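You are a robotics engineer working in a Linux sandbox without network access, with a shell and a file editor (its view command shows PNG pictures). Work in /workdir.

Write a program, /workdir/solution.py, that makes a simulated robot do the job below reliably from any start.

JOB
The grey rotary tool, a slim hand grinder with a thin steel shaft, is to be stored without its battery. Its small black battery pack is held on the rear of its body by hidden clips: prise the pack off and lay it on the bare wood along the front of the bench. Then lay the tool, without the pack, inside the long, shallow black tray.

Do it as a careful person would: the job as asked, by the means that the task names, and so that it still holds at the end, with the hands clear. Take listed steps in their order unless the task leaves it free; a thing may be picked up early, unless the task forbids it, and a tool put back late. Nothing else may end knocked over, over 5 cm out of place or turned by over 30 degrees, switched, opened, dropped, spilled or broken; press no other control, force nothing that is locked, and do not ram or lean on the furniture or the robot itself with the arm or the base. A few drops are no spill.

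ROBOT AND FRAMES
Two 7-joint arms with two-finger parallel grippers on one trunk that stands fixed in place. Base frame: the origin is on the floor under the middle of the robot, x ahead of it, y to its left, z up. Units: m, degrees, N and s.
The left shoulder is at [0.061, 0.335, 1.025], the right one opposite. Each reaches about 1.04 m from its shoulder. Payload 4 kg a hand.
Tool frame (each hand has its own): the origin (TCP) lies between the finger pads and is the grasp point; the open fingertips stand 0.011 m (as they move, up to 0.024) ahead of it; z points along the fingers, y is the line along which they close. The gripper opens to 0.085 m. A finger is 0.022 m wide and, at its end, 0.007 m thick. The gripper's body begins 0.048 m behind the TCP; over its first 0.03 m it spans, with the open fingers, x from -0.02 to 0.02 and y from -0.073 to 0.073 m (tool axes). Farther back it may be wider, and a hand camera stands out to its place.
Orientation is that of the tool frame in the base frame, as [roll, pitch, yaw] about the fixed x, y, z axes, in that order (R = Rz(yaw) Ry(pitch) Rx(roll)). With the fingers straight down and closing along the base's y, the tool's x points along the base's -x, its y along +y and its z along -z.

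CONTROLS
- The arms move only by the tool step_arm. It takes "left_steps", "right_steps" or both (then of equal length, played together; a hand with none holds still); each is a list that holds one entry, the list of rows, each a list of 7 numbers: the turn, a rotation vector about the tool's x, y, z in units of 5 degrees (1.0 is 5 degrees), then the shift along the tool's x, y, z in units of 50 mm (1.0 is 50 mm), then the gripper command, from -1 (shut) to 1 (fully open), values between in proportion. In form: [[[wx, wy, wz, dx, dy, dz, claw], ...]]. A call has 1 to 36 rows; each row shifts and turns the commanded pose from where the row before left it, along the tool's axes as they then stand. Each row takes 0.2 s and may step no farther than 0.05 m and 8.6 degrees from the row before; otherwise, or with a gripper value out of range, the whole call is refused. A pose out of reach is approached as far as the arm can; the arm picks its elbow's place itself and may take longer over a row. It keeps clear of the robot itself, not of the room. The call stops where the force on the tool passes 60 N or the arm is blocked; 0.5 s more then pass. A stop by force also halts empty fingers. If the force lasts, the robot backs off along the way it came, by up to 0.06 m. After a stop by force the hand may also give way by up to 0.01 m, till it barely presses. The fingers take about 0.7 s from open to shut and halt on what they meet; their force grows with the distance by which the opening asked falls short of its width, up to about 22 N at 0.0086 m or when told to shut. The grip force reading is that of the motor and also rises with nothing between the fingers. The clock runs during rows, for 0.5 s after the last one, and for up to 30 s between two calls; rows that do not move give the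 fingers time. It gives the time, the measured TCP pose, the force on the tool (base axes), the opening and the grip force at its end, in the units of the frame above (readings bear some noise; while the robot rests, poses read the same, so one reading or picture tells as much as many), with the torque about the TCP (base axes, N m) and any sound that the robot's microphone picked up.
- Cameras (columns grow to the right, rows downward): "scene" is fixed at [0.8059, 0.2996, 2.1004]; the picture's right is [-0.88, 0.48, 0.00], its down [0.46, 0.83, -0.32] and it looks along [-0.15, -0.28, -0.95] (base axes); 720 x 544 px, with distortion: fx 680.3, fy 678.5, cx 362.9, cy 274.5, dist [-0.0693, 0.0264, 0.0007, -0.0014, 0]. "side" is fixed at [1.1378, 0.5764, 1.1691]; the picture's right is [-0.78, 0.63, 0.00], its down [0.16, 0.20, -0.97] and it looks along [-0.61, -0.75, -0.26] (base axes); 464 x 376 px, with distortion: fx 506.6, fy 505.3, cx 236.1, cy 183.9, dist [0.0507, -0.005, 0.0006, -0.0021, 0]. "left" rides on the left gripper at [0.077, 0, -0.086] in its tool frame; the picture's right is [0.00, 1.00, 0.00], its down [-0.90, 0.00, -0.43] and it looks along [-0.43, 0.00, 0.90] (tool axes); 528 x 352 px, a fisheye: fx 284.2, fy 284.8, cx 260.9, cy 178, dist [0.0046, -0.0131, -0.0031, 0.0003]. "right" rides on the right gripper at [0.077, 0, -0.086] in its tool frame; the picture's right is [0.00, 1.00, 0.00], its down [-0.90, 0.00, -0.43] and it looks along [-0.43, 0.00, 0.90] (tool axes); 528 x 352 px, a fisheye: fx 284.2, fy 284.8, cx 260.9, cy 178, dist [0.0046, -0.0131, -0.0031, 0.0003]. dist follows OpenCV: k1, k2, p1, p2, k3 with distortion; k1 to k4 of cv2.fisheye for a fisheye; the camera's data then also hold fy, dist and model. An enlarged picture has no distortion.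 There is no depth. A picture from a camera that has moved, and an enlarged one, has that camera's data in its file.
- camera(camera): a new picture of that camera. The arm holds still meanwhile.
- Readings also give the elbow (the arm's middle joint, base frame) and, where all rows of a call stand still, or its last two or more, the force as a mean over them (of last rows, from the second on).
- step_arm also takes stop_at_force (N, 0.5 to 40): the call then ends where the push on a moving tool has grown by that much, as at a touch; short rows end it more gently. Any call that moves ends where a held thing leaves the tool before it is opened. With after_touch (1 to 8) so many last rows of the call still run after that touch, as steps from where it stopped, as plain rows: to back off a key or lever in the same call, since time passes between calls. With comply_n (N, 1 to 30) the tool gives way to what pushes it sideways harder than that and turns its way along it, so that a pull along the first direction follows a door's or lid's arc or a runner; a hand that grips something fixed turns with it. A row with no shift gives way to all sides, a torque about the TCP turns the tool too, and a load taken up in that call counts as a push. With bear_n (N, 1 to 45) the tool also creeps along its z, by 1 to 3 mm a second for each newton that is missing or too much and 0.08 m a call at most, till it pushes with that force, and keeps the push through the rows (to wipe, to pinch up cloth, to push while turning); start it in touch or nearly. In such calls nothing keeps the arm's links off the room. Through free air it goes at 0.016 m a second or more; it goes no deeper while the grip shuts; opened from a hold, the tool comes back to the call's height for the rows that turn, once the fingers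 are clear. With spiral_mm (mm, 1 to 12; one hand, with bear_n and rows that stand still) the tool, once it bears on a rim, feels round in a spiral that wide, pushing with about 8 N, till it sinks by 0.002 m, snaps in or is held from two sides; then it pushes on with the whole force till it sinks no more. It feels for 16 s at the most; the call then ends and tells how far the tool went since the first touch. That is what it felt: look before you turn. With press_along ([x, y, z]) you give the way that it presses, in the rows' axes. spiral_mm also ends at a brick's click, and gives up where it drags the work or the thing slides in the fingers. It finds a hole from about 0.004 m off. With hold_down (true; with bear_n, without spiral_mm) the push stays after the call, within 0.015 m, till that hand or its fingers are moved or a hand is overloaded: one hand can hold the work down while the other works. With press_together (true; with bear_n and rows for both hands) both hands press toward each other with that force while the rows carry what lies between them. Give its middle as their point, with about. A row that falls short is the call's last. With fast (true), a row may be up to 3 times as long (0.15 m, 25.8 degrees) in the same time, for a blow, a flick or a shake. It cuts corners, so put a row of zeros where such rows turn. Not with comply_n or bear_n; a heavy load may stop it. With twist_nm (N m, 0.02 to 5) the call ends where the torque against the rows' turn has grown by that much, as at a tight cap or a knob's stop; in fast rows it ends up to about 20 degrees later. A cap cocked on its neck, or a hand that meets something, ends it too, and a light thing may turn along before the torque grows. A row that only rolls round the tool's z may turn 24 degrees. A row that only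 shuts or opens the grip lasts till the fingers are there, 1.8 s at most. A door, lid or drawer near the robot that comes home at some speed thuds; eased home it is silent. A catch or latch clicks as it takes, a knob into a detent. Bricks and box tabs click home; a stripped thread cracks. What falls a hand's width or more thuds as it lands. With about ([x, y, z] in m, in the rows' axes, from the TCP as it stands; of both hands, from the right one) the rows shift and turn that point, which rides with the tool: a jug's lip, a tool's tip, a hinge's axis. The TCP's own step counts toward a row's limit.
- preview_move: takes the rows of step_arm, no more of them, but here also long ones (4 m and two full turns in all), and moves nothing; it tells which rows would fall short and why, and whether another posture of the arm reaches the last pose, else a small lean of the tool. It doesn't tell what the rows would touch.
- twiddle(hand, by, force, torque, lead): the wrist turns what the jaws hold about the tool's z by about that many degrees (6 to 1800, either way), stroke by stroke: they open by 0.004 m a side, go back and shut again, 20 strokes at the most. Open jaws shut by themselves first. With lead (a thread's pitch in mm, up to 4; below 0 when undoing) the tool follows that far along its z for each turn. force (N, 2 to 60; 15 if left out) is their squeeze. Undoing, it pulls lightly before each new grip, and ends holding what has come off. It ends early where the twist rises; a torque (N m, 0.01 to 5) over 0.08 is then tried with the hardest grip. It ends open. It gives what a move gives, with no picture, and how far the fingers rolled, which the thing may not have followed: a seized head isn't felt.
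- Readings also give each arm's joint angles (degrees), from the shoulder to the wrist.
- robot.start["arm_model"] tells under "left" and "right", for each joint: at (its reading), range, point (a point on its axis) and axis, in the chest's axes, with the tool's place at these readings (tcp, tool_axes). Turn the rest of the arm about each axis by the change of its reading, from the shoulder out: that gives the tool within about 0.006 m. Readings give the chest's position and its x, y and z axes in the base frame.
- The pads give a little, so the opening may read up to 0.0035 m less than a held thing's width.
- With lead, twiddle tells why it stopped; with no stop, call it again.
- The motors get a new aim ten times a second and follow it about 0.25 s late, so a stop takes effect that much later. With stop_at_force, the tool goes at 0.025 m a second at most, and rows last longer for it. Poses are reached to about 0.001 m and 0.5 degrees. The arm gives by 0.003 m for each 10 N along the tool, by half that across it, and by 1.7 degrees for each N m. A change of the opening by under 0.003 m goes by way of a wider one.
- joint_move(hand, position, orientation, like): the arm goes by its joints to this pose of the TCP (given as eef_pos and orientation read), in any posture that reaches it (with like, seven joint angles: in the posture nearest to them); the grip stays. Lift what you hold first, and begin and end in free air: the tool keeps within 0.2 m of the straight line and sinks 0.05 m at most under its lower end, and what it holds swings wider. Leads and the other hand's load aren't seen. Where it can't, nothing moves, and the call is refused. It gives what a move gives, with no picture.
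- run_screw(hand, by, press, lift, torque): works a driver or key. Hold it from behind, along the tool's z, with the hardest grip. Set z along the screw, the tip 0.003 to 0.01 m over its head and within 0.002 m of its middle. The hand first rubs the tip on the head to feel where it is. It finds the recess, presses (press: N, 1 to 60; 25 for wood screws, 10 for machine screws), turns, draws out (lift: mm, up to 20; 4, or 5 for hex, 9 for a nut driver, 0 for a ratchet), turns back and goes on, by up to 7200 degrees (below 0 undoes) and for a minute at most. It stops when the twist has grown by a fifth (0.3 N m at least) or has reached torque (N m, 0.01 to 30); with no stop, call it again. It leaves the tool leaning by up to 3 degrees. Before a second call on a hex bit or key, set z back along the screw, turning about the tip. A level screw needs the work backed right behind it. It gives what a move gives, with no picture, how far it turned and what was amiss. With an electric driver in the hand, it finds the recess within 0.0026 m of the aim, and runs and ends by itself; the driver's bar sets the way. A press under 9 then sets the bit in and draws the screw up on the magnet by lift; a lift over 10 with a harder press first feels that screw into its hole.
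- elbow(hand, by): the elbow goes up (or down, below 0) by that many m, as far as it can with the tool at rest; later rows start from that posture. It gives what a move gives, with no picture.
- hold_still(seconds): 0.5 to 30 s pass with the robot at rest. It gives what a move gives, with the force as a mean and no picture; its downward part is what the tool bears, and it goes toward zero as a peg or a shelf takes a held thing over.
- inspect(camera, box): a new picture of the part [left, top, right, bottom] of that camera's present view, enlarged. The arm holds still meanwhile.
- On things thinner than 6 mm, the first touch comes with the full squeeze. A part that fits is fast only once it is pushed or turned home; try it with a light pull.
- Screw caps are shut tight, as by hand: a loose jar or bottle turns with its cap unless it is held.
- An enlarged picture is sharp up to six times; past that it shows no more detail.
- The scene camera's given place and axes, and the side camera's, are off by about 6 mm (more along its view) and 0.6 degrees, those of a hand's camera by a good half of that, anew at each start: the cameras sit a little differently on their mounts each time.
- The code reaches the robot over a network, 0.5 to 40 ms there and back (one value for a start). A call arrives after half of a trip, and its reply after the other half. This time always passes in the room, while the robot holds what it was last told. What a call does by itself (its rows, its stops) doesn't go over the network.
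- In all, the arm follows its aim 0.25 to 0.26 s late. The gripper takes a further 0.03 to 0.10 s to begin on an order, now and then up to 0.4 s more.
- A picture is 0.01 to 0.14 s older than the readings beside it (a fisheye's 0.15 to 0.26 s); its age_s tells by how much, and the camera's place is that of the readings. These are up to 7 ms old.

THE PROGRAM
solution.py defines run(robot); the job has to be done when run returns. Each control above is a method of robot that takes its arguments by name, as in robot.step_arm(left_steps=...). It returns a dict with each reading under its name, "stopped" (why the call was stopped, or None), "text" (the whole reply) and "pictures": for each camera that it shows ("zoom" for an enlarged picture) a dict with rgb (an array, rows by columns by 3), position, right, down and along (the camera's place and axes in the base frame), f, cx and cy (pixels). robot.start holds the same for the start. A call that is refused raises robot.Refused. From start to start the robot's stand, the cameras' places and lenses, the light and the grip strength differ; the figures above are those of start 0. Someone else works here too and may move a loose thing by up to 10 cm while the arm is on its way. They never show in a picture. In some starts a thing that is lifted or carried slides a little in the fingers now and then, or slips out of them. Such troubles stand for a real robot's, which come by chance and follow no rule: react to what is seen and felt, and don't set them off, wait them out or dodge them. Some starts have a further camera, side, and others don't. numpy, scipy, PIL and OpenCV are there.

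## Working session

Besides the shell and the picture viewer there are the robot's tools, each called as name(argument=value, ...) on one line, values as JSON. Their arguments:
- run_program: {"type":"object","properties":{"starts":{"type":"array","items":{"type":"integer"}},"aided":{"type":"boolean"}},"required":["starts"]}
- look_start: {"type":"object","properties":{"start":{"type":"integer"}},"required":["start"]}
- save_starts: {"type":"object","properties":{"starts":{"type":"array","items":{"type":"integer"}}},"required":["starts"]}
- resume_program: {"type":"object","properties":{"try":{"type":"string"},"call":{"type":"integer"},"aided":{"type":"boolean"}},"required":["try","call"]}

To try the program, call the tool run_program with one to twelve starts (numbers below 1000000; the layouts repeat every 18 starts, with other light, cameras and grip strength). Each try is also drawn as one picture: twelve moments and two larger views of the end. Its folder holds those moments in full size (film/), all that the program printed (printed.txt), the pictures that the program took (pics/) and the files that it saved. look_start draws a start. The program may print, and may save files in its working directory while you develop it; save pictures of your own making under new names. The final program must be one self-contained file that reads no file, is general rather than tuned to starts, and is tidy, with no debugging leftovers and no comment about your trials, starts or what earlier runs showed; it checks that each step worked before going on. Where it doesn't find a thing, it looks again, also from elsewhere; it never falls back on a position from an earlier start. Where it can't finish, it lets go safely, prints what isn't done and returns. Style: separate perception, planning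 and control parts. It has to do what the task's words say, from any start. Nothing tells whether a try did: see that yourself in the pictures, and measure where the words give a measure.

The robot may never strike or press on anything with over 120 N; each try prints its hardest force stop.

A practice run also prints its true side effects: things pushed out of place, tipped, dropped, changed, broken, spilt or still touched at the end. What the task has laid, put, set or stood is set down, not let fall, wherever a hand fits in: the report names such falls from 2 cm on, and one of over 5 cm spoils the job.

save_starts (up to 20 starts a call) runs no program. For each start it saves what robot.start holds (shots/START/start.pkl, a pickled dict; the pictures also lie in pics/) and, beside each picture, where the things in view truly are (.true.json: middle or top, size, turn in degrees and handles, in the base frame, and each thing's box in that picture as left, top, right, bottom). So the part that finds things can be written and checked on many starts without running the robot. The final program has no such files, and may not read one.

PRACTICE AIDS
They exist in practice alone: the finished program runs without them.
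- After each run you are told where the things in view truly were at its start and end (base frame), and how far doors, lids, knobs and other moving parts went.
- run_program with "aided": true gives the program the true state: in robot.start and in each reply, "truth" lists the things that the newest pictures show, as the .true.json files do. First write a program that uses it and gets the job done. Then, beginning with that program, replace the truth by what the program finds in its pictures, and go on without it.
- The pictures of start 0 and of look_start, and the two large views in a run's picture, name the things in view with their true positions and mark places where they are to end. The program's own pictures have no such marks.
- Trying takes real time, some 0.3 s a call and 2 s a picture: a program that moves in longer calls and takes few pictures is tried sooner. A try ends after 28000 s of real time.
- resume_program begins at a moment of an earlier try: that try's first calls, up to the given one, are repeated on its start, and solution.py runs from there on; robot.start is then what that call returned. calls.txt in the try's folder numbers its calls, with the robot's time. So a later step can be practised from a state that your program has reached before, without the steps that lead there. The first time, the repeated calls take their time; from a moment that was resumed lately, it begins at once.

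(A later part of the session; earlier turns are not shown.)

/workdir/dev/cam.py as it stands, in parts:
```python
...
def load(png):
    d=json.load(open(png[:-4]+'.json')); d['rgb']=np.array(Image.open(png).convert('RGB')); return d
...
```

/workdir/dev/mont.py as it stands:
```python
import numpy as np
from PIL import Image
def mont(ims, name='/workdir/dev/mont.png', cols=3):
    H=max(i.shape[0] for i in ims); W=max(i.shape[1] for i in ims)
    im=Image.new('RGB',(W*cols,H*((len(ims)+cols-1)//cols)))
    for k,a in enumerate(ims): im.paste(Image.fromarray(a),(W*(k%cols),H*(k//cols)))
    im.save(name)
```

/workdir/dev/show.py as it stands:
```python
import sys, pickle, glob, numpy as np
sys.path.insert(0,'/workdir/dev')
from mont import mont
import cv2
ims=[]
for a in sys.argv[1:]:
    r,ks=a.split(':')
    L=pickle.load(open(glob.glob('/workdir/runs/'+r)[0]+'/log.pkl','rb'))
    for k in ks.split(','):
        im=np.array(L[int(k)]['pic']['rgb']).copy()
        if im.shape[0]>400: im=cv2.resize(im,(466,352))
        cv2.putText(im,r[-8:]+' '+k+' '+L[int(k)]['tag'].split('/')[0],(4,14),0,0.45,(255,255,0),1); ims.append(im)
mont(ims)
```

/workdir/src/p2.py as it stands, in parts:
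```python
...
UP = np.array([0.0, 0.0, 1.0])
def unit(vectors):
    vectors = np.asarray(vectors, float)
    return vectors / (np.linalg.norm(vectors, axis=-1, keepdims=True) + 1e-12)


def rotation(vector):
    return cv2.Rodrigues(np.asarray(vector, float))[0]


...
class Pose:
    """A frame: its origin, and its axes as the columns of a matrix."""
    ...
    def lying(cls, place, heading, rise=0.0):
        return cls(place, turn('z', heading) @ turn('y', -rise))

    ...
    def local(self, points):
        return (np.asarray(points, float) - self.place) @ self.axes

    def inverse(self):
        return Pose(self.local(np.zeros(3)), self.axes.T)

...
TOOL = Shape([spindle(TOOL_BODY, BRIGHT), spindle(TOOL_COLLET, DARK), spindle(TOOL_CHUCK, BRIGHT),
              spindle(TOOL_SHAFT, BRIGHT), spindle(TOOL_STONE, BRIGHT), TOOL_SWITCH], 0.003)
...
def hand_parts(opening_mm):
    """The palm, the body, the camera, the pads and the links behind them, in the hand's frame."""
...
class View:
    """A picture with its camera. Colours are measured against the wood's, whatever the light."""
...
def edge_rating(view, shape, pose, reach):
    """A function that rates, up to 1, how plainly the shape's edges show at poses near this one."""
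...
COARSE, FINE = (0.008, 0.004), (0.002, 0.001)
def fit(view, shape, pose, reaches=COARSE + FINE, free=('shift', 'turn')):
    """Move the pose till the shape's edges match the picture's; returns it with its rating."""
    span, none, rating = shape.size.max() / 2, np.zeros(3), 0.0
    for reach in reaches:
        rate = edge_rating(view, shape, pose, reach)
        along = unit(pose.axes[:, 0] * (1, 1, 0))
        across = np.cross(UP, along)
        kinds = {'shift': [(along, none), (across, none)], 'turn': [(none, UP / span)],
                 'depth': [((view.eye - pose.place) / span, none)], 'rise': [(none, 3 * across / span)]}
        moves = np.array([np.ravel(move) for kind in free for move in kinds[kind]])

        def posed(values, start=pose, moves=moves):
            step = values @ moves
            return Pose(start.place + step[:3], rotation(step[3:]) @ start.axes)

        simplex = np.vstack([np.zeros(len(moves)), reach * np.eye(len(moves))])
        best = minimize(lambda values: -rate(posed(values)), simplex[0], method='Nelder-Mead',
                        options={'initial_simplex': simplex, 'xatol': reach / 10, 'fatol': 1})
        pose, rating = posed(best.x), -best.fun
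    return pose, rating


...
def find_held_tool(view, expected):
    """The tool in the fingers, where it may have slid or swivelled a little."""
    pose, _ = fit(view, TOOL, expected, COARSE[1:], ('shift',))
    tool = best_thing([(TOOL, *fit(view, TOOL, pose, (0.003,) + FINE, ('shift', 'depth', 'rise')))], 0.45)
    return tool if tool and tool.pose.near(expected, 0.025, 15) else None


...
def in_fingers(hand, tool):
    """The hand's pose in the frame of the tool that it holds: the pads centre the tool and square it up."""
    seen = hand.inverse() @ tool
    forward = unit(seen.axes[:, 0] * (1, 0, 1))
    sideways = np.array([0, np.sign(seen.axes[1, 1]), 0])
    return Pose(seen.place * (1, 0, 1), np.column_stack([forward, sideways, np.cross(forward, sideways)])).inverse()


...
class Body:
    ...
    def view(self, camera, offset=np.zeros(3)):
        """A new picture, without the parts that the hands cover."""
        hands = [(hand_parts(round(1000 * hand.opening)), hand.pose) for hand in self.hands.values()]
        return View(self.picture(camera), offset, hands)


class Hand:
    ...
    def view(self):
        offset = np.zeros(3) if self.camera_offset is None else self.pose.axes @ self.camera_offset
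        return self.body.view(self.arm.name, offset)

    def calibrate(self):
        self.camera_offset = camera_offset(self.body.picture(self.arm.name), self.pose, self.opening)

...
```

```bash
cd /workdir; awk '/FAULT droptool/{c++} c>=1' runs/022_start39/log.txt | cut -c1-240 | sed -n 1,90p
```

```text
FAULT droptool 0.41
 131.8 store_tool/transfer_tool/move r [0.7861, -0.2233, 0.9198] F [-0.4, 0.4, 0.4] w 0.0 j [-22, 57, -29, 66, 149, -44, -74] 
Setback: injected slip.
 133.4 carry_out/let_go/release r [0.7744, -0.2421, 0.9738] F [0.1, 0.5, 0.6] w 0.0 j [-24, 52, -29, 65, 150, -49, -78] 
 134.9 park/travel/untwist r [0.7726, -0.241, 1.1263] F [-0.7, 0.0, 0.5] w 0.0851 j [-20, 45, -26, 48, 153, -68, -93] 
 136.3 park/travel/untwist r [0.6757, -0.2561, 1.1058] F [0.8, -0.2, 0.1] w 0.0851 j [-32, 33, -31, 76, 146, -58, -81] 
 144.6 park/travel/untwist r [0.386, -0.3932, 1.1253] F [-0.8, 0.3, 0.4] w 0.0851 j [-16, -8, -1, 101, -4, 72, 16] 
 145.5 bring/park/travel r [0.3849, -0.3938, 1.1242] F [-0.3, -0.3, 0.2] w 0.0851 j [-16, -8, -1, 102, -4, 72, 16] 
 149.8 look_at/bring/travel l [0.7591, -0.139, 1.0183] F [-0.1, -0.6, 0.9] w 0.0852 j [30, 57, -16, 32, 16, 57, -5] 
  pic 17 left look_at/view/view tool [0.797, -0.22, 0.877] -126/45 pack [0.779, -0.411, 0.867] 156/0 tray [0.8, 0.1, 0.869] -90/0
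     find_tool [ 0.7971 -0.2232  0.8769] h 54.3 rise 0.0 rate 0.55 ERR [ 2.4  0.  -0.1] 0.3 1.4s
 152.5 look_at/bring/travel l [0.7614, -0.1369, 1.0072] F [0.5, 1.5, -0.9] w 0.0852 j [25, 51, -21, 55, 28, 32, -16] 
  pic 18 left look_at/view/view tool [0.797, -0.22, 0.877] -126/45 pack [0.779, -0.411, 0.867] 156/0 tray [0.8, 0.1, 0.869] -90/0
     find_tool [ 0.7957 -0.2231  0.8769] h 54.0 rise 0.0 rate 0.49 ERR [ 1.1  0.2 -0.1] -0.0 1.6s
 156.3 look_at/bring/travel l [0.7657, 0.1008, 1.0221] F [0.1, 0.2, 0.5] w 0.0852 j [18, 47, -11, 47, 21, 65, -29] 
  pic 19 left look_at/view/view tool [0.797, -0.22, 0.877] -126/45 pack [0.779, -0.411, 0.867] 156/0 tray [0.8, 0.1, 0.869] -90/0
     find_tray [0.8001 0.1006 0.8689] h 89.9 rise 0.0 rate 0.75 ERR [ 0.1  0.6 -0.1] -0.1 0.6s
     plan_transfers (3, [('right', 0.066, [-0.0065, 0.0, 0.015], [0.71, 0.0, -0.71], [0.795, 0.051, 0.881], [-0.28, 0.0, 0.96], 90), ('right', 0.066, [-0.004, 0.0, 0.0164], [0.5, 0.0, -0.87], [0.795, 0.051, 0.881], [-0.28, 0.0, 0.96], 90)])
 160.6 bring/park/travel l [0.3935, 0.3946, 1.1224] F [0.3, 0.6, 0.1] w 0.0852 j [-22, -7, -6, 101, -5, 72, 17] 
 163.7 hover/bring/travel r [0.7921, -0.2301, 0.9441] F [0.6, -0.3, 0.3] w 0.0666 j [-17, 52, -22, 64, -30, 46, 79] 
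  pic 20 right track_tool/view/view tool [0.797, -0.22, 0.877] -126/45 pack [0.779, -0.411, 0.867] 156/0 tray [0.8, 0.1, 0.869] -90/0
     find_tool [ 0.7942 -0.2241  0.8769] h 54.3 rise 0.0 rate 0.60 ERR [-0.4 -0.9 -0.1] 0.3 1.5s
 166.2 transfer_tool/take/move r [0.7912, -0.2288, 0.9458] F [-0.1, -0.2, -0.5] w 0.0666 j [-17, 52, -22, 64, -30, 46, 79] 
 169.1 transfer_tool/take/feel_toward r [0.7909, -0.2293, 0.8934] F [0.2, 0.2, 0.8] w 0.0666 j [-18, 56, -24, 67, -31, 41, 83] 
 170.7 take/shut_on/set_opening r [0.7909, -0.2294, 0.8937] F [0.13, 0.17, -0.02] w 0.0338 j [-18, 56, -24, 67, -31, 41, 83] 
  pic 21 right track_tool/view/view tool [0.797, -0.22, 0.877] -126/45 pack [0.779, -0.411, 0.867] 156/0 tray [0.8, 0.1, 0.869] -90/0
     find_tool [ 0.7947 -0.2234  0.8769] h 54.5 rise 0.0 rate 0.55 ERR [-0.  -0.2 -0.1] 0.5 1.5s
 174.8 store_tool/transfer_tool/move r [0.789, -0.2304, 0.9199] F [0.0, 0.4, -3.5] w 0.0338 j [-20, 65, -30, 46, -22, 65, 107] 
FAULT droptool 0.73
 178.2 store_tool/transfer_tool/move r [0.7907, 0.0236, 0.9287] F [-0.6, 0.1, -0.1] w 0.0001 j [4, 66, -28, 38, -19, 57, 94] 
Setback: injected slip.
 179.7 carry_out/let_go/release r [0.7849, 0.0038, 0.9856] F [-0.9, 0.0, 0.8] w 0.0001 j [2, 62, -28, 37, -18, 62, 92] 
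 183.6 bring/park/travel r [0.3829, -0.3927, 1.1262] F [0.4, 0.3, 0.3] w 0.0852 j [-15, -9, 0, 102, -4, 72, 16] 
 187.0 look_at/bring/travel l [0.7663, 0.0935, 1.0294] F [0.2, -1.1, -0.9] w 0.0852 j [12, 46, -16, 47, 14, 63, -6] 
  pic 22 left look_at/view/view tool [0.837, -0.095, 0.888] -96/47 pack [0.779, -0.411, 0.867] 156/0 tray [0.8, 0.1, 0.869] -90/0
     find_tool [ 0.8361 -0.095   0.888 ] h 83.6 rise 9.0 rate 0.51 ERR [-0.5  3.9  0.6] -0.4 1.3s
 189.8 look_at/bring/travel l [0.7884, -0.0239, 1.0363] F [0.2, -0.5, -0.2] w 0.0852 j [20, 50, -17, 43, 18, 53, -7] 
  pic 23 left look_at/view/view tool [0.837, -0.095, 0.888] -96/47 pack [0.779, -0.411, 0.867] 156/0 tray [0.8, 0.1, 0.869] -90/0
     find_tool [ 0.838  -0.0988  0.8874] h 83.9 rise 8.5 rate 0.53 ERR [ 1.4  0.1 -0. ] -0.1 1.6s
 193.8 look_at/bring/travel l [0.7664, 0.1039, 1.0182] F [-0.6, 0.5, 0.1] w 0.0852 j [19, 46, -7, 47, 17, 64, -27] 
  pic 24 left look_at/view/view tool [0.837, -0.095, 0.888] -96/47 pack [0.779, -0.411, 0.867] 156/0 tray [0.8, 0.1, 0.869] -90/0
     find_tray [0.8006 0.1007 0.8689] h 90.2 rise 0.0 rate 0.66 ERR [ 0.6  0.7 -0.1] 0.2 0.7s
     plan_transfers (3, [('right', 0.066, [-0.0065, 0.0041, 0.0145], [0.71, -0.19, -0.68], [0.796, 0.051, 0.881], [-0.28, -0.0, 0.96], 90), ('right', 0.066, [-0.004, 0.0045, 0.0158], [0.5, -0.24, -0.83], [0.796, 0.051, 0.881], [-0.28, -0.0,
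 198.2 bring/park/travel l [0.3911, 0.3974, 1.1222] F [0.0, 0.4, 0.7] w 0.0852 j [-15, -8, 0, 101, -4, 72, 16] 
 202.0 hover/bring/travel r [0.835, -0.112, 0.9499] F [0.4, 0.7, -0.4] w 0.0661 j [-9, 68, -26, 37, -32, 61, 104] 
  pic 25 right track_tool/view/view tool [0.837, -0.095, 0.888] -96/47 pack [0.779, -0.411, 0.867] 156/0 tray [0.8, 0.1, 0.869] -90/0
     find_tool [ 0.837  -0.0987  0.8874] h 83.9 rise 8.5 rate 0.54 ERR [ 0.4  0.2 -0. ] -0.1 1.4s
 204.3 transfer_tool/take/move r [0.8329, -0.1052, 0.9506] F [0.6, 0.5, -1.2] w 0.0661 j [-8, 68, -26, 37, -32, 61, 103] 
 207.1 transfer_tool/take/feel_toward r [0.8294, -0.1056, 0.8998] F [0.4, -0.4, -0.5] w 0.0661 j [-10, 71, -28, 42, -33, 56, 109] 
 208.0 transfer_tool/take/move r [0.8323, -0.1063, 0.9014] F [0.6, -0.1, 0.4] w 0.0661 j [-9, 70, -28, 42, -32, 56, 108] 
 209.5 take/shut_on/set_opening r [0.8323, -0.1063, 0.9016] F [0.0, -0.09, 0.26] w 0.0366 j [-10, 70, -28, 42, -32, 56, 108] 
  pic 26 right track_tool/view/view tool [0.838, -0.095, 0.888] -96/47 pack [0.779, -0.411, 0.867] 156/0 tray [0.8, 0.1, 0.869] -90/0
     find_tool None 1.7s
 214.7 store_tool/transfer_tool/move r [0.7934, 0.0479, 0.9296] F [-0.9, -0.3, -2.4] w 0.0366 j [8, 67, -20, 34, -26, 58, 94] 
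  pic 27 right check_over_target/view/view tool [0.798, 0.058, 0.914] -90/47 pack [0.779, -0.411, 0.867] 156/0 tray [0.8, 0.1, 0.869] -90/0
     find_held_tool [0.7945 0.0426 0.9308] h 90.4 rise -2.7 rate 0.52 ERR [ -3.5 -11.4  16.6] 0.4 0.2s
     find_tray [0.7997 0.0976 0.8689] h 90.7 rise 0.0 rate 0.75 ERR [-0.3 -2.4 -0.1] 0.7 0.7s
 216.6 store_tool/transfer_tool/move r [0.7958, 0.0565, 0.9297] F [-0.3, -0.6, -2.7] w 0.0366 j [8, 69, -22, 33, -28, 58, 96] 
 219.0 transfer_tool/set_down/feel_toward r [0.7963, 0.057, 0.8963] F [0.2, 0.2, -2.5] w 0.0366 j [8, 71, -23, 35, -28, 56, 98] ["stopped in row 3 (right hand): the force on the tool changed by as much as was asked; the commanded pose now l
Setback: what was being set down met something too early.
 220.1 carry_out/let_go/feel_toward r [0.7955, 0.0578, 0.8959] F [0.0, -0.2, -0.4] w 0.0366 j [7, 71, -23, 35, -28, 55, 98] ["stopped in row 1 (right hand): the force on the tool changed by as much as was asked; the commanded pose now lies 
 221.4 let_go/release/set_opening r [0.7956, 0.0579, 0.896] F [-0.27, -0.17, -0.09] w 0.0516 j [8, 71, -22, 35, -27, 56, 98] 
 222.9 carry_out/let_go/release r [0.7896, 0.0354, 0.9487] F [0.3, -0.3, 0.9] w 0.0516 j [6, 66, -22, 36, -27, 59, 96] 
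 227.1 bring/park/travel r [0.382, -0.3965, 1.1232] F [-0.2, -0.3, 0.3] w 0.0851 j [-9, -9, 6, 102, -3, 72, 15] 
 231.0 look_at/bring/travel l [0.766, 0.1074, 1.0297] F [0.7, 0.8, 0.4] w 0.0852 j [14, 45, -10, 48, 9, 62, -4] 
  pic 28 left look_at/view/view tool [0.8, 0.068, 0.881] -90/45 pack [0.779, -0.411, 0.867] 156/0 tray [0.8, 0.1, 0.869] -90/0
     find_tool [0.8003 0.0659 0.8799] h 90.1 rise 0.0 rate 0.63 ERR [ 0.3  1.9 -1.1] 0.1 1.6s
 234.0 look_at/bring/travel l [0.7681, 0.1019, 1.018] F [0.1, 0.9, 0.2] w 0.0852 j [21, 46, -1, 47, 11, 64, -25] 
  pic 29 left look_at/view/view tool [0.8, 0.068, 0.881] -90/45 pack [0.779, -0.411, 0.867] 156/0 tray [0.8, 0.1, 0.869] -90/0
     find_tray [0.8006 0.1007 0.8689] h 90.1 rise 0.0 rate 0.77 ERR [ 0.6  0.7 -0.1] 0.1 0.5s
     plan_transfers (6, [('left', 0.05, [0.0105, 0.0021, 0.0149], [-0.71, -0.1, -0.7], [0.798, 0.051, 0.881], [-0.14, -0.0, 0.99], 90), ('right', 0.05, [-0.0065, 0.0052, 0.0183], [0.71, -0.19, -0.68], [0.796, 0.051, 0.881], [-0.28, -0.0, 0.
 237.9 hover/bring/travel l [0.797, 0.0786, 0.9491] F [1.0, -0.3, -0.6] w 0.0506 j [-4, 72, -44, 22, -2, 77, 87] 
  pic 30 left track_tool/view/view tool [0.8, 0.068, 0.881] -90/45 pack [0.779, -0.411, 0.867] 156/0 tray [0.8, 0.1, 0.869] -90/0
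     find_tool [0.8003 0.0568 0.8799] h 90.6 rise 0.0 rate 0.51 ERR [ 0.2 -7.2 -1.1] 0.6 1.2s
Setback: the tool has moved.
 242.7 look_at/bring/travel l [0.7694, 0.1156, 1.0278] F [0.3, -0.7, -0.5] w 0.0851 j [13, 45, -9, 49, 8, 61, -3] 
  pic 31 left look_at/view/view tool [0.8, 0.068, 0.881] -90/45 pack [0.779, -0.411, 0.867] 156/0 tray [0.8, 0.1, 0.869] -90/0
     find_tool [0.8    0.0649 0.8799] h 90.1 rise 0.0 rate 0.63 ERR [ 0.   0.9 -1.1] 0.1 1.4s
 245.5 look_at/bring/travel l [0.7688, 0.1015, 1.0198] F [0.2, 0.2, -1.4] w 0.0851 j [21, 47, 0, 46, 10, 64, -24] 
  pic 32 left look_at/view/view tool [0.8, 0.068, 0.881] -90/45 pack [0.779, -0.411, 0.867] 156/0 tray [0.8, 0.1, 0.869] -90/0
     find_tray [0.8005 0.101  0.8689] h 90.2 rise 0.0 rate 0.75 ERR [ 0.5  1.  -0.1] 0.2 0.7s
     plan_transfers (6, [('left', 0.05, [0.0105, 0.0021, 0.0149], [-0.71, -0.1, -0.7], [0.798, 0.052, 0.881], [-0.14, -0.0, 0.99], 90), ('right', 0.05, [-0.0065, 0.0052, 0.0183], [0.71, -0.19, -0.68], [0.796, 0.052, 0.881], [-0.28, -0.0, 0.
 250.5 hover/bring/travel l [0.7968, 0.0755, 0.9482] F [0.6, 0.0, 0.0] w 0.0504 j [-4, 72, -44, 22, -2, 77, 86] 
  pic 33 left track_tool/view/view tool [0.8, 0.068, 0.881] -90/45 pack [0.779, -0.411, 0.867] 156/0 tray [0.8, 0.1, 0.869] -90/0
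     find_tool [0.8007 0.0552 0.8799] h 90.7 rise 0.0 rate 0.53 ERR [ 0.7 -8.8 -1.1] 0.7 1.3s
Setback: the tool has moved.
 254.6 look_at/bring/travel l [0.7686, 0.1147, 1.0313] F [0.9, 0.2, 0.8] w 0.0853 j [13, 44, -10, 49, 8, 61, -3] 
  pic 34 left look_at/view/view tool [0.8, 0.068, 0.881] -90/45 pack [0.779, -0.411, 0.867] 156/0 tray [0.8, 0.1, 0.869] -90/0
     find_tool [0.7998 0.0646 0.8799] h 90.0 rise 0.0 rate 0.63 ERR [-0.2  0.6 -1.1] 0.0 1.7s
 257.7 look_at/bring/travel l [0.769, 0.1003, 1.0172] F [0.6, 0.0, 1.0] w 0.0853 j [21, 47, -1, 46, 12, 64, -25] 
```

```bash
cd /workdir; grep -n -B3 "slipped out" runs/022_start43/log.txt | grep -v "  pic\|find_tool" | cut -c1-420; python dev/show.py 022_start39:26,27,28,30 022_start37:19,20
```

```text
95- 128.6 store_tool/transfer_tool/move l [0.7733, -0.1813, 0.9189] F [0.8, 0.6, 0.2] w 0.0002 j [25, 62, -26, 50, 32, 27, -6] ['stopped in row 8 (left hand): the held thing left the tool; the commanded pose is now the measured one']
96:Setback: what the left hand held has slipped out.
--
140- 183.1 store_tool/transfer_tool/move l [0.7923, -0.1062, 0.9198] F [0.2, -0.3, 0.4] w 0.0 j [16, 81, -57, 4, 16, 74, 74] ['left hand out of reach, approached as far as the arm can: row 14 (row 14: joint 4 at its end (1 is at the shoulder); short by 0.005 m and 3.0 degrees)']
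141:Setback: what the left hand held has slipped out.
--
180- 233.6 store_tool/transfer_tool/move l [0.7921, -0.0986, 0.9244] F [0.7, -0.1, -1.9] w 0.0 j [14, 78, -38, 10, -3, 71, 78] ['stopped in row 6 (left hand): the held thing left the tool; the commanded pose is now the measured one']
181:Setback: what the left hand held has slipped out.
--
198- 256.2 store_tool/transfer_tool/move l [0.7983, -0.1073, 0.9263] F [-0.4, -0.4, -0.6] w 0.0004 j [17, 80, -36, 3, -5, 74, 79] ['left hand out of reach, approached as far as the arm can: row 4 (row 4: joint 4 at its end (1 is at the shoulder); short by 0.006 m and 4.0 degrees)']
199:Setback: what the left hand held has slipped out.
--
238- 312.0 store_tool/transfer_tool/move l [0.7926, -0.1072, 0.9259] F [-0.2, -0.2, -0.6] w 0.0 j [17, 81, -22, 2, -19, 76, 79] ['left hand out of reach, approached as far as the arm can: row 4 (row 4: joint 4 at its end (1 is at the shoulder); short by 0.003 m and 3.0 degrees)', 'stopped in row 5 (left hand): the held thing left the tool; the commanded pose is now the measured one']
239:Setback: what the left hand held has slipped out.
--
354- 459.5 store_tool/transfer_tool/move l [0.79, -0.1064, 0.924] F [0.5, -0.4, 0.7] w 0.0 j [17, 81, -34, 2, -7, 76, 78] ['left hand out of reach, approached as far as the arm can: row 4 (row 4: joint 4 at its end (1 is at the shoulder); short by 0.004 m and 2.0 degrees)', 'stopped in row 5 (left hand): the held thing left the tool; the commanded pose is now the measured one']
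355:Setback: what the left hand held has slipped out.
```

View /workdir/dev/mont.png

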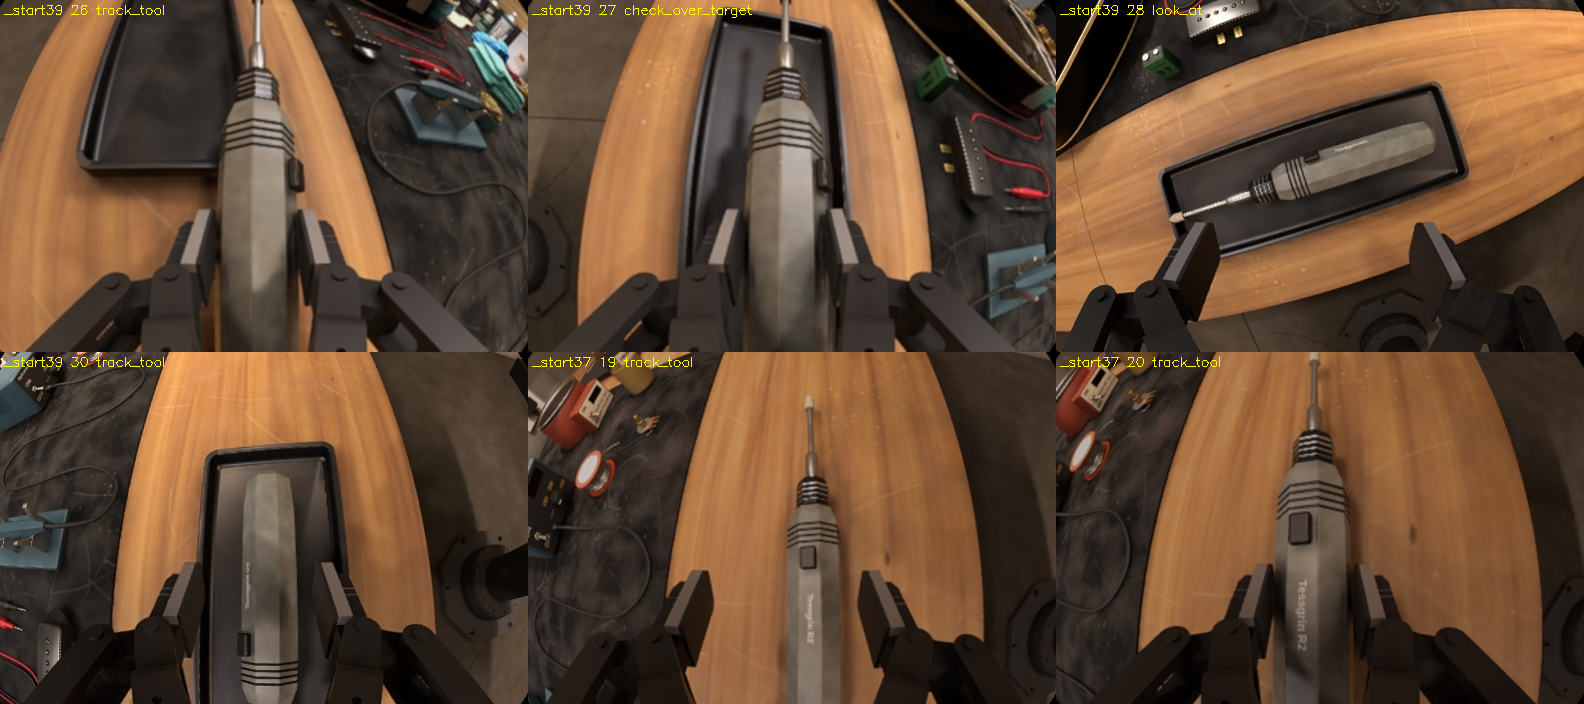

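```bash
cd /workdir; cat > dev/slides.py <<'E'
import sys, pickle, glob, numpy as np
sys.path.insert(0,'/workdir/src'); 
from p2 import *
for r in sorted(glob.glob('runs/*/log.pkl')):
    try: L=pickle.load(open(r,'rb'))
    except Exception as e: continue
    prev=None
    for k,e in enumerate(L):
        if 'read' not in e or not e.get('truth') or e['cam'] not in('left','right'): continue
        t=[t for t in e['truth'] if t['name']=='rotary tool']
        if not t: continue
        t=t[0]; h=e['cam']; rd=e['read']
        hand=Pose(rd[h+'_eef_pos'],Rotation.from_euler('xyz',rd[h+'_orientation'],degrees=True).as_matrix())
        loc=hand.local(t['centre'])
        if 'check_over' in e['tag'] and prev is not None:
            d=(loc-prev[0])*1000
            print(r[5:-8],k,'slide hand',d.round(1),'world',(hand.axes@d).round(1),'w',prev[1],rd[h+'_grip_width'],'tilt',prev[2],t['tilt'])
        prev=(loc,rd[h+'_grip_width'],t['tilt']) if 0.03<rd[h+'_grip_width']<0.04 else None
E
python dev/slides.py; python - <<'E'
import pickle
L=pickle.load(open('/workdir/runs/022_start39/log.pkl','rb'))
print([t for t in L[27]['truth'] if 'rotary' in t['name']])
E
```

```text
011_start1 21 slide hand [-0.1  0.2  0.1] world [ 0.2  0.  -0.1] w 0.0339 0.0339 tilt 0 16
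012_start0 23 slide hand [-4.3  0.2  3.5] world [ 0.6  0.6 -5.4] w 0.0341 0.0341 tilt 0 8
012_start1 14 slide hand [ 0.1 -0.7 -0.3] world [0.7 0.2 0.4] w 0.0341 0.0341 tilt 0 8
012_start2 38 slide hand [-0.2  0.6  0.2] world [-0.6 -0.  -0.3] w 0.0341 0.0341 tilt 0 0
012_start4 14 slide hand [ 0.1 -0.1 -0.2] world [0.1 0.1 0.2] w 0.0342 0.0342 tilt 0 8
014_start2 14 slide hand [-0.1 -0.   0.4] world [ 0.  -0.2 -0.3] w 0.0337 0.0337 tilt 0 0
014_start3 14 slide hand [-2.2  0.4  3.3] world [ 0.1 -0.8 -3.9] w 0.0341 0.0341 tilt 0 8
014_start5 14 slide hand [-1.4  0.2  1.4] world [-0.2 -0.  -2. ] w 0.0341 0.0341 tilt 0 0
014_start6 14 slide hand [-0.4 -0.2  0. ] world [ 0.3  0.3 -0.3] w 0.0341 0.0341 tilt 0 8
014_start7 14 slide hand [-2.9 -0.1  3.1] world [ 0.7 -0.1 -4.2] w 0.0342 0.0342 tilt 0 8
014_start8 14 slide hand [-0.6 -0.9 -0.2] world [ 0.9  0.6 -0.3] w 0.0341 0.0341 tilt 0 0
015_start10 24 slide hand [-0.3  0.5  0.7] world [-0.5 -0.3 -0.7] w 0.0352 0.0352 tilt 128 129
015_start11 21 slide hand [-0.2  0.2 -0.5] world [-0.2  0.4  0.2] w 0.0339 0.0339 tilt 0 0
015_start12 23 slide hand [-0.6 -0.2  0.3] world [ 0.2  0.2 -0.6] w 0.034 0.034 tilt 4 0
015_start13 21 slide hand [-0.2 -0.2  0.6] world [ 0.2 -0.2 -0.6] w 0.0337 0.0337 tilt 0 0
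015_start2 23 slide hand [ 0.1  0.  -0.5] world [-0.   0.3  0.4] w 0.0341 0.0341 tilt 0 0
015_start9 28 slide hand [-2.1 -0.5  1.9] world [ 0.9  0.1 -2.7] w 0.0342 0.0342 tilt 0 8
016_start14 8 slide hand [-0.2  0.1  0.3] world [ 0.1 -0.1 -0.3] w 0.034 0.034 tilt 0 0
016_start14 19 slide hand [ 0.1 -0.2 -0.1] world [0.  0.2 0.1] w 0.0342 0.0342 tilt 0 1
016_start14 26 slide hand [-0.2  0.4 -0. ] world [-0.4  0.2 -0.1] w 0.0342 0.0342 tilt 0 0
016_start15 8 slide hand [ 0.3 -0.  -0.4] world [-0.1  0.   0.5] w 0.0341 0.0341 tilt 0 0
016_start15 20 slide hand [-0.5  0.3 -0.2] world [-0.5 -0.1 -0.2] w 0.034 0.034 tilt 0 0
016_start15 26 slide hand [-0.   0.1  0.5] world [-0.1 -0.3 -0.3] w 0.0356 0.0356 tilt 0 8
016_start16 8 slide hand [0.1 0.  0.3] world [ 0.2 -0.1 -0.2] w 0.034 0.034 tilt 0 0
016_start16 19 slide hand [-0.  -0.1 -0.1] world [-0.   0.1  0. ] w 0.0341 0.0341 tilt 0 1
016_start16 25 slide hand [-0.   0.3  1.2] world [-0.3 -0.8 -0.9] w 0.0342 0.0342 tilt 0 1
016_start17 31 slide hand [ 0.4 -0.1  0.5] world [ 0.1 -0.6 -0.1] w 0.0339 0.0339 tilt 0 0
016_start18 6 slide hand [-0.4 -0.1  0. ] world [-0.3 -0.  -0.3] w 0.0342 0.0342 tilt 0 0
016_start18 11 slide hand [ 0.4 -0.6  0.4] world [ 0.8  0.3 -0. ] w 0.034 0.034 tilt 0 0
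016_start18 21 slide hand [-0.1 -0.2  0.6] world [ 0.3  0.1 -0.5] w 0.0341 0.0341 tilt 0 0
016_start18 30 slide hand [-0.1 -0.5  0.3] world [-0.4  0.1 -0.4] w 0.0341 0.0341 tilt 0 16
016_start19 8 slide hand [ 0.  -0.4  0.1] world [ 0.3  0.3 -0.1] w 0.0342 0.0342 tilt 0 0
016_start19 19 slide hand [-3.2  0.6  3. ] world [-0.2 -0.6 -4.4] w 0.034 0.034 tilt 0 1
016_start19 25 slide hand [-0.2 -0.6  0.2] world [-0.5  0.1 -0.4] w 0.0339 0.0339 tilt 0 16
019_start102 19 slide hand [-4.2 -0.1  3.3] world [ 0.1  0.6 -5.4] w 0.034 0.034 tilt 45 45
019_start111 14 slide hand [-0.1 -0.3 -0.1] world [0.2 0.1 0.1] w 0.0338 0.0338 tilt 0 8
021_start30 27 slide hand [0.1 0.2 0.1] world [-0.2 -0.2  0.1] w 0.0336 0.0336 tilt 90 90
021_start31 33 slide hand [-4.1 -0.9  2.8] world [ 0.9  1.  -4.9] w 0.034 0.034 tilt 90 90
021_start32 32 slide hand [-0.  -0.8  0.9] world [ 0.8 -0.6 -0.6] w 0.034 0.034 tilt 7 0
021_start33 29 slide hand [ 0.8 -0.5  0.1] world [ 0.5 -0.6  0.4] w 0.0342 0.0342 tilt 10 1
021_start34 32 slide hand [-0.1  0.1  0.5] world [-0.1 -0.3 -0.4] w 0.0342 0.0342 tilt 1 1
021_start35 111 slide hand [-0.4 -0.2 -0.5] world [-0.2 -0.6  0. ] w 0.0341 0.0341 tilt 45 37
022_start36 30 slide hand [0.3 0.2 0.5] world [ 0.2  0.6 -0. ] w 0.0356 0.0356 tilt 0 8
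022_start37 60 slide hand [0.  0.4 0.1] world [-0.4 -0.1 -0.2] w 0.0361 0.0361 tilt 0 6
022_start38 30 slide hand [-0.3 -0.   0.6] world [ 0.  -0.2 -0.6] w 0.0339 0.0339 tilt 45 45
022_start39 27 slide hand [-0.1  0.2  0.6] world [ 0.4  0.4 -0.4] w 0.0366 0.0366 tilt 47 47
022_start41 29 slide hand [-3.   0.3  3.1] world [-0.3 -0.1 -4.3] w 0.034 0.034 tilt 91 90
022_start43 78 slide hand [-0.2 -0.2  0.4] world [ 0.3 -0.1 -0.4] w 0.0351 0.0351 tilt 128 121
[{'name': 'rotary tool', 'centre': [0.798, 0.058, 0.914], 'size': [0.178, 0.034, 0.034], 'yaw': -90.0, 'tilt': 47, 'foot_top_z': [0.889, 0.939]}, {'name': 'rotary tool switch', 'centre': [0.812, 0.085, 0.928], 'handles': [[0.812, 0.085, 0.928]], 'moves': 'slides', 'axis': [0.0, -1.0, -0.01], 'now': 0.0, 'shut_open': [0.0, 0.012]}, {'name': 'rotary tool spindle', 'centre': [0.797, 0.187, 0.915], 'moves': 'turns', 'axis': [0.0, -1.0, -0.01], 'pivot': [0.797, 0.147, 0.915], 'now': 0.0, 'shut_open': [0.0, 360.0]}]
```

```bash
cd /workdir; cp -r src src_bak_2000; cat > dev/held.py <<'E'
import sys, pickle, glob, numpy as np
sys.path.insert(0,'/workdir/src')
import p2
from p2 import *
import re
def fit2(view, shape, pose, reaches, free):
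    span, none, rating = shape.size.max() / 2, np.zeros(3), 0.0
    for reach in reaches:
        rate = edge_rating(view, shape, pose, reach)
        along = unit(pose.axes[:, 0] * (1, 1, 0)); across = np.cross(UP, along)
        kinds = {'shift': [(along, none), (across, none)], 'turn': [(none, UP / span)], 'aside':[(across,none)], 'sink':[(-UP,none)],
                 'depth': [((view.eye - pose.place) / span, none)], 'rise': [(none, 3 * across / span)]}
        moves = np.array([np.ravel(move) for kind in free for move in kinds[kind]])
        def posed(values, start=pose, moves=moves):
            step = values @ moves
            return Pose(start.place + step[:3], rotation(step[3:]) @ start.axes)
        simplex = np.vstack([np.zeros(len(moves)), reach * np.eye(len(moves))])
        best = minimize(lambda values: -rate(posed(values)), simplex[0], method='Nelder-Mead', options={'initial_simplex': simplex, 'xatol': reach / 10, 'fatol': 1})
        pose, rating = posed(best.x), -best.fun
    return pose, rating
for r in sorted(glob.glob('runs/*/log.pkl')):
    try: L=pickle.load(open(r,'rb'))
    except Exception as e: continue
    prev=None
    offs=[np.array([float(x) for x in m.split()]) for m in re.findall(r'camera_offset \[([^\]]*)\]',open(r[:-3]+'txt').read())]
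    cal=[e['cam'] for e in L if 'calibrate' in e.get('tag','')]
    txt=re.findall(r'camera_offset (\[[^\]]*\]|None)',open(r[:-3]+'txt').read())
    off={}
    for c,t in zip(cal,txt):
        if t!='None': off[c]=np.array([float(x) for x in t[1:-1].split()])
    for k,e in enumerate(L):
        if 'read' not in e or not e.get('truth') or e['cam'] not in('left','right'): continue
        t=[t for t in e['truth'] if t['name']=='rotary tool']
        if not t: continue
        t=t[0]; h=e['cam']; rd=e['read']
        hand=Pose(rd[h+'_eef_pos'],Rotation.from_euler('xyz',rd[h+'_orientation'],degrees=True).as_matrix())
        sp=[q for q in e['truth'] if 'spindle' in q['name']]
        if not sp: prev=None; continue
        d=unit(np.array(sp[0]['centre'])-t['centre'])
        tool=Pose.lying(t['centre'],t['yaw']+180,np.degrees(np.arcsin(d[2])))@Pose((-0.004,0,0))
        if 'check_over' in e['tag'] and prev is not None and h in off:
            exp=hand@prev.inverse()
            v=View(e['pic'],hand.axes@off[h],[(hand_parts(round(1000*rd[h+'_grip_width'])),hand)])
            out=''
            a=find_held_tool(v,exp); out+=' old %s'%(None if a is None else ((a.pose.place-tool.place)*1000).round(0),)
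            for free in (('sink','rise'),('sink','rise','aside')):
                p,q=fit2(v,TOOL,exp,(0.004,)+FINE,free); out+=' | %s %.1f %.2f'%(((p.place-tool.place)*1000).round(0),p.rise-tool.rise,q)
            print(r[5:-8],k,'exp',((exp.place-tool.place)*1000).round(0),'w',rd[h+'_grip_width'],out)
        prev=in_fingers(hand,tool) if 0.03<rd[h+'_grip_width']<0.04 else None
E
OMP_NUM_THREADS=1 python dev/held.py
```

```text
Traceback (most recent call last):
  File "/workdir/dev/held.py", line 25, in <module>
    offs=[np.array([float(x) for x in m.split()]) for m in re.findall(r'camera_offset \[([^\]]*)\]',open(r[:-3]+'txt').read())]
                                                                                                    ~~~~^^^^^^^^^^^^^^
FileNotFoundError: [Errno 2] No such file or directory: 'runs/008_start0/log.txt'
```

```bash
cd /workdir; sed -i "s|^    prev=None$|    prev=None\n    if not glob.glob(r[:-3]+'txt'): continue|" dev/held.py; OMP_NUM_THREADS=1 python dev/held.py
```

```text
011_start1 21 exp [-0. -0.  0.] w 0.0339  old [-1.  2.  2.] | [-0. -0.  3.] -0.7 0.53 | [-2.  0.  4.] 0.1 0.65
012_start0 23 exp [-1. -1.  5.] w 0.0341  old [-0.  1.  2.] | [-1. -1.  1.] -0.2 0.52 | [-0. -1. -1.] 0.9 0.58
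012_start1 14 exp [-1. -0. -0.] w 0.0341  old [-2.  3.  0.] | [-1. -0. -5.] 2.6 0.49 | [-1. -0. -4.] 2.3 0.49
012_start2 38 exp [0. 0. 0.] w 0.0341  old [ 0.  2. -2.] | [ 0.  0. -4.] 2.2 0.52 | [ 0.  0. -4.] 2.1 0.52
012_start4 14 exp [-0. -0. -0.] w 0.0342  old [-0.  1. -2.] | [-0. -0. -4.] 2.4 0.58 | [-0. -0. -4.] 1.9 0.59
014_start2 14 exp [-0.  0.  0.] w 0.0337  old [-0.  1. -1.] | [-0.  0. -3.] 2.6 0.53 | [-0.  0. -3.] 2.4 0.54
014_start3 14 exp [-0.  1.  4.] w 0.0341  old [1. 1. 0.] | [-0.  1. -3.] 2.2 0.56 | [ 1.  1. -3.] 1.9 0.61
014_start5 14 exp [-0.  0.  2.] w 0.0341  old [-1.  5.  4.] | [-0.  0. -5.] 2.7 0.49 | [-1.  0. -5.] 3.0 0.54
014_start6 14 exp [-0. -0.  0.] w 0.0341  old [ 0. -1. -2.] | [-0. -0. -0.] 1.8 0.49 | [ 0. -0. -0.] 1.7 0.53
014_start7 14 exp [-1.  0.  4.] w 0.0342  old [ 0. -2. -3.] | [-1.  0. -2.] 2.5 0.53 | [-0.  0. -2.] 2.3 0.57
014_start8 14 exp [-1. -1.  0.] w 0.0341  old [ 0. -0.  4.] | [-1. -1. -1.] 2.4 0.55 | [-0. -1. -1.] 2.4 0.58
015_start10 24 exp [0. 0. 1.] w 0.0352  old [1. 1. 6.] | [0. 0. 1.] -0.1 0.46 | [ 1.  0. -1.] 1.1 0.49
015_start11 21 exp [ 0. -0. -0.] w 0.0339  old [ 1. -1. -6.] | [ 0. -0. -5.] 2.9 0.55 | [ 1. -0. -4.] 2.6 0.56
015_start12 23 exp [-0. -0.  1.] w 0.034  old [-0. -1.  3.] | [-0. -0. -1.] 1.7 0.57 | [-0. -0. -1.] 1.7 0.57
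015_start13 21 exp [-0.  0.  1.] w 0.0337  old [0. 2. 4.] | [-0.  0. -3.] 2.0 0.53 | [ 0.  0. -3.] 2.0 0.55
015_start2 23 exp [-0. -0. -0.] w 0.0341  old [ 0.  3. -0.] | [-0. -0. -5.] 2.7 0.52 | [ 0. -0. -5.] 2.6 0.53
015_start9 28 exp [-0. -0.  3.] w 0.0342  old [-1.  4.  4.] | [-0. -0. -5.] 2.8 0.56 | [-1. -0. -4.] 2.6 0.56
016_start14 8 exp [ 0. -0.  0.] w 0.034  old [ 1. -0. -4.] | [ 0. -0. -3.] 1.5 0.75 | [ 0. -0. -3.] 1.5 0.75
016_start14 19 exp [ 0. -0. -0.] w 0.0342  old [ 3. -2. -8.] | [ 0. -0.  0.] 0.2 0.59 | [ 0. -0.  0.] 0.2 0.59
016_start14 26 exp [ 0. -0.  0.] w 0.0342  old [ 1. -0.  3.] | [ 0. -0.  3.] -1.7 0.55 | [ 1. -0.  3.] -2.0 0.56
016_start15 8 exp [ 0. -0. -1.] w 0.0341  old [ 1. -0. -4.] | [ 0. -0. -4.] 1.9 0.64 | [ 0. -0. -4.] 2.2 0.66
016_start15 20 exp [ 0. -0.  0.] w 0.034  old [ 2. -1. -1.] | [ 0. -0.  3.] -0.5 0.67 | [ 0. -0.  3.] -0.6 0.67
016_start15 26 exp [0. 0. 0.] w 0.0356  old [0. 2. 7.] | [ 0.  0. -2.] 1.5 0.51 | [ 0.  0. -2.] 1.4 0.51
016_start16 8 exp [-0.  0.  0.] w 0.034  old [ 0.  1. -2.] | [-0.  0. -1.] -0.1 0.61 | [ 0.  1. -4.] 2.1 0.67
016_start16 19 exp [ 0. -0. -0.] w 0.0341  old [ 1. -0. -3.] | [ 0. -0. -3.] 1.6 0.65 | [ 0.  0. -3.] 1.4 0.67
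016_start16 25 exp [0. 1. 1.] w 0.0342  old [ 1.  1. -2.] | [ 0.  1. -3.] 1.8 0.55 | [ 1.  1. -3.] 1.8 0.55
016_start17 31 exp [0. 1. 0.] w 0.0339  old [-1.  1. -1.] | [ 0.  1. -1.] 1.2 0.56 | [-1.  1. -1.] 1.3 0.60
016_start18 6 exp [0. 0. 0.] w 0.0342  old [ 3.  1. -4.] | [ 0.  0. -1.] 2.0 0.62 | [ 0.  0. -1.] 1.9 0.62
016_start18 11 exp [-1. -0.  0.] w 0.034  old [ 1. -1. -2.] | [-1. -0.  3.] -1.1 0.60 | [-1.  0.  1.] 0.0 0.63
016_start18 21 exp [-0. -0.  0.] w 0.0341  old [ 3. -1. -6.] | [-0. -0.  1.] 1.4 0.63 | [-0.  0.  1.] 1.3 0.63
016_start18 30 exp [-0. -0.  0.] w 0.0341  old [-1. -2.  3.] | [-0. -0.  2.] -1.6 0.60 | [-1. -0.  1.] -0.6 0.61
016_start19 8 exp [-0. -1.  0.] w 0.0342  old [ 1. -1. -0.] | [-0. -1. -0.] -0.0 0.67 | [-0. -1.  2.] -1.8 0.70
016_start19 19 exp [0. 0. 4.] w 0.034  old [ 2.  0. -2.] | [0. 0. 2.] -0.2 0.63 | [0. 1. 2.] -0.1 0.65
016_start19 25 exp [ 0. -0.  0.] w 0.0339  old [-2. -3.  4.] | [ 0. -0. -0.] 0.7 0.46 | [-1. -0.  2.] 0.3 0.62
019_start102 19 exp [-1. -1.  5.] w 0.034  old None | [-1. -1. -1.] 1.1 0.44 | [-1. -1. -2.] 1.3 0.45
019_start111 14 exp [-0. -0. -0.] w 0.0338  old [-1.  3.  2.] | [-0. -0. -2.] 2.2 0.56 | [-0. -0. -2.] 2.1 0.56
021_start30 27 exp [-0.  0. -0.] w 0.0336  old [-0.  1.  1.] | [-0.  0. -1.] 1.9 0.51 | [-0.  0. -1.] 2.0 0.50
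021_start31 33 exp [-0. -1.  5.] w 0.034  old [-1. -0. -1.] | [-0. -1. -1.] -1.1 0.54 | [-0. -1. -1.] -1.1 0.54
021_start32 32 exp [-0.  1.  1.] w 0.034  old [-0.  1. -1.] | [-0.  1. -1.] 1.7 0.61 | [-0.  1. -1.] 1.7 0.63
021_start33 29 exp [-0.  1. -0.] w 0.0342  old [-1.  2. -1.] | [-0.  1. -3.] 2.0 0.49 | [-1.  1. -4.] 2.9 0.59
021_start34 32 exp [-0.  0.  0.] w 0.0342  old [-0. -1. -5.] | [-0.  0. -2.] 1.4 0.60 | [-0.  0. -2.] 1.3 0.60
021_start35 111 exp [-0.  1. -0.] w 0.0341  old [ 1.  2. -6.] | [-0.  1. -6.] 4.2 0.49 | [ 1.  1. -4.] 2.6 0.52
022_start36 30 exp [-0. -1.  0.] w 0.0356  old [1. 1. 4.] | [-0. -1.  4.] -0.3 0.60 | [ 0. -1.  6.] -2.2 0.61
022_start37 60 exp [0. 0. 0.] w 0.0361  old [ 1. -0. -1.] | [0. 0. 2.] -0.3 0.49 | [1. 0. 0.] 1.0 0.53
022_start38 30 exp [-0.  0.  1.] w 0.0339  old None | [-0.  0.  1.] -0.9 0.32 | [-2.  0. -3.] 2.5 0.43
022_start39 27 exp [-0. -0.  0.] w 0.0366  old [ -3. -11.  16.] | [-0. -0.  2.] -2.1 0.51 | [-1. -0.  1.] -1.0 0.49
022_start41 29 exp [0. 0. 4.] w 0.034  old [-0.  1. -2.] | [ 0.  0. -3.] 0.8 0.53 | [-0.  0. -4.] 1.6 0.53
022_start43 78 exp [-0.  0.  0.] w 0.0351  old None | [-0.  0. -4.] 2.5 0.42 | [-1.  0. -4.] 2.2 0.44
```

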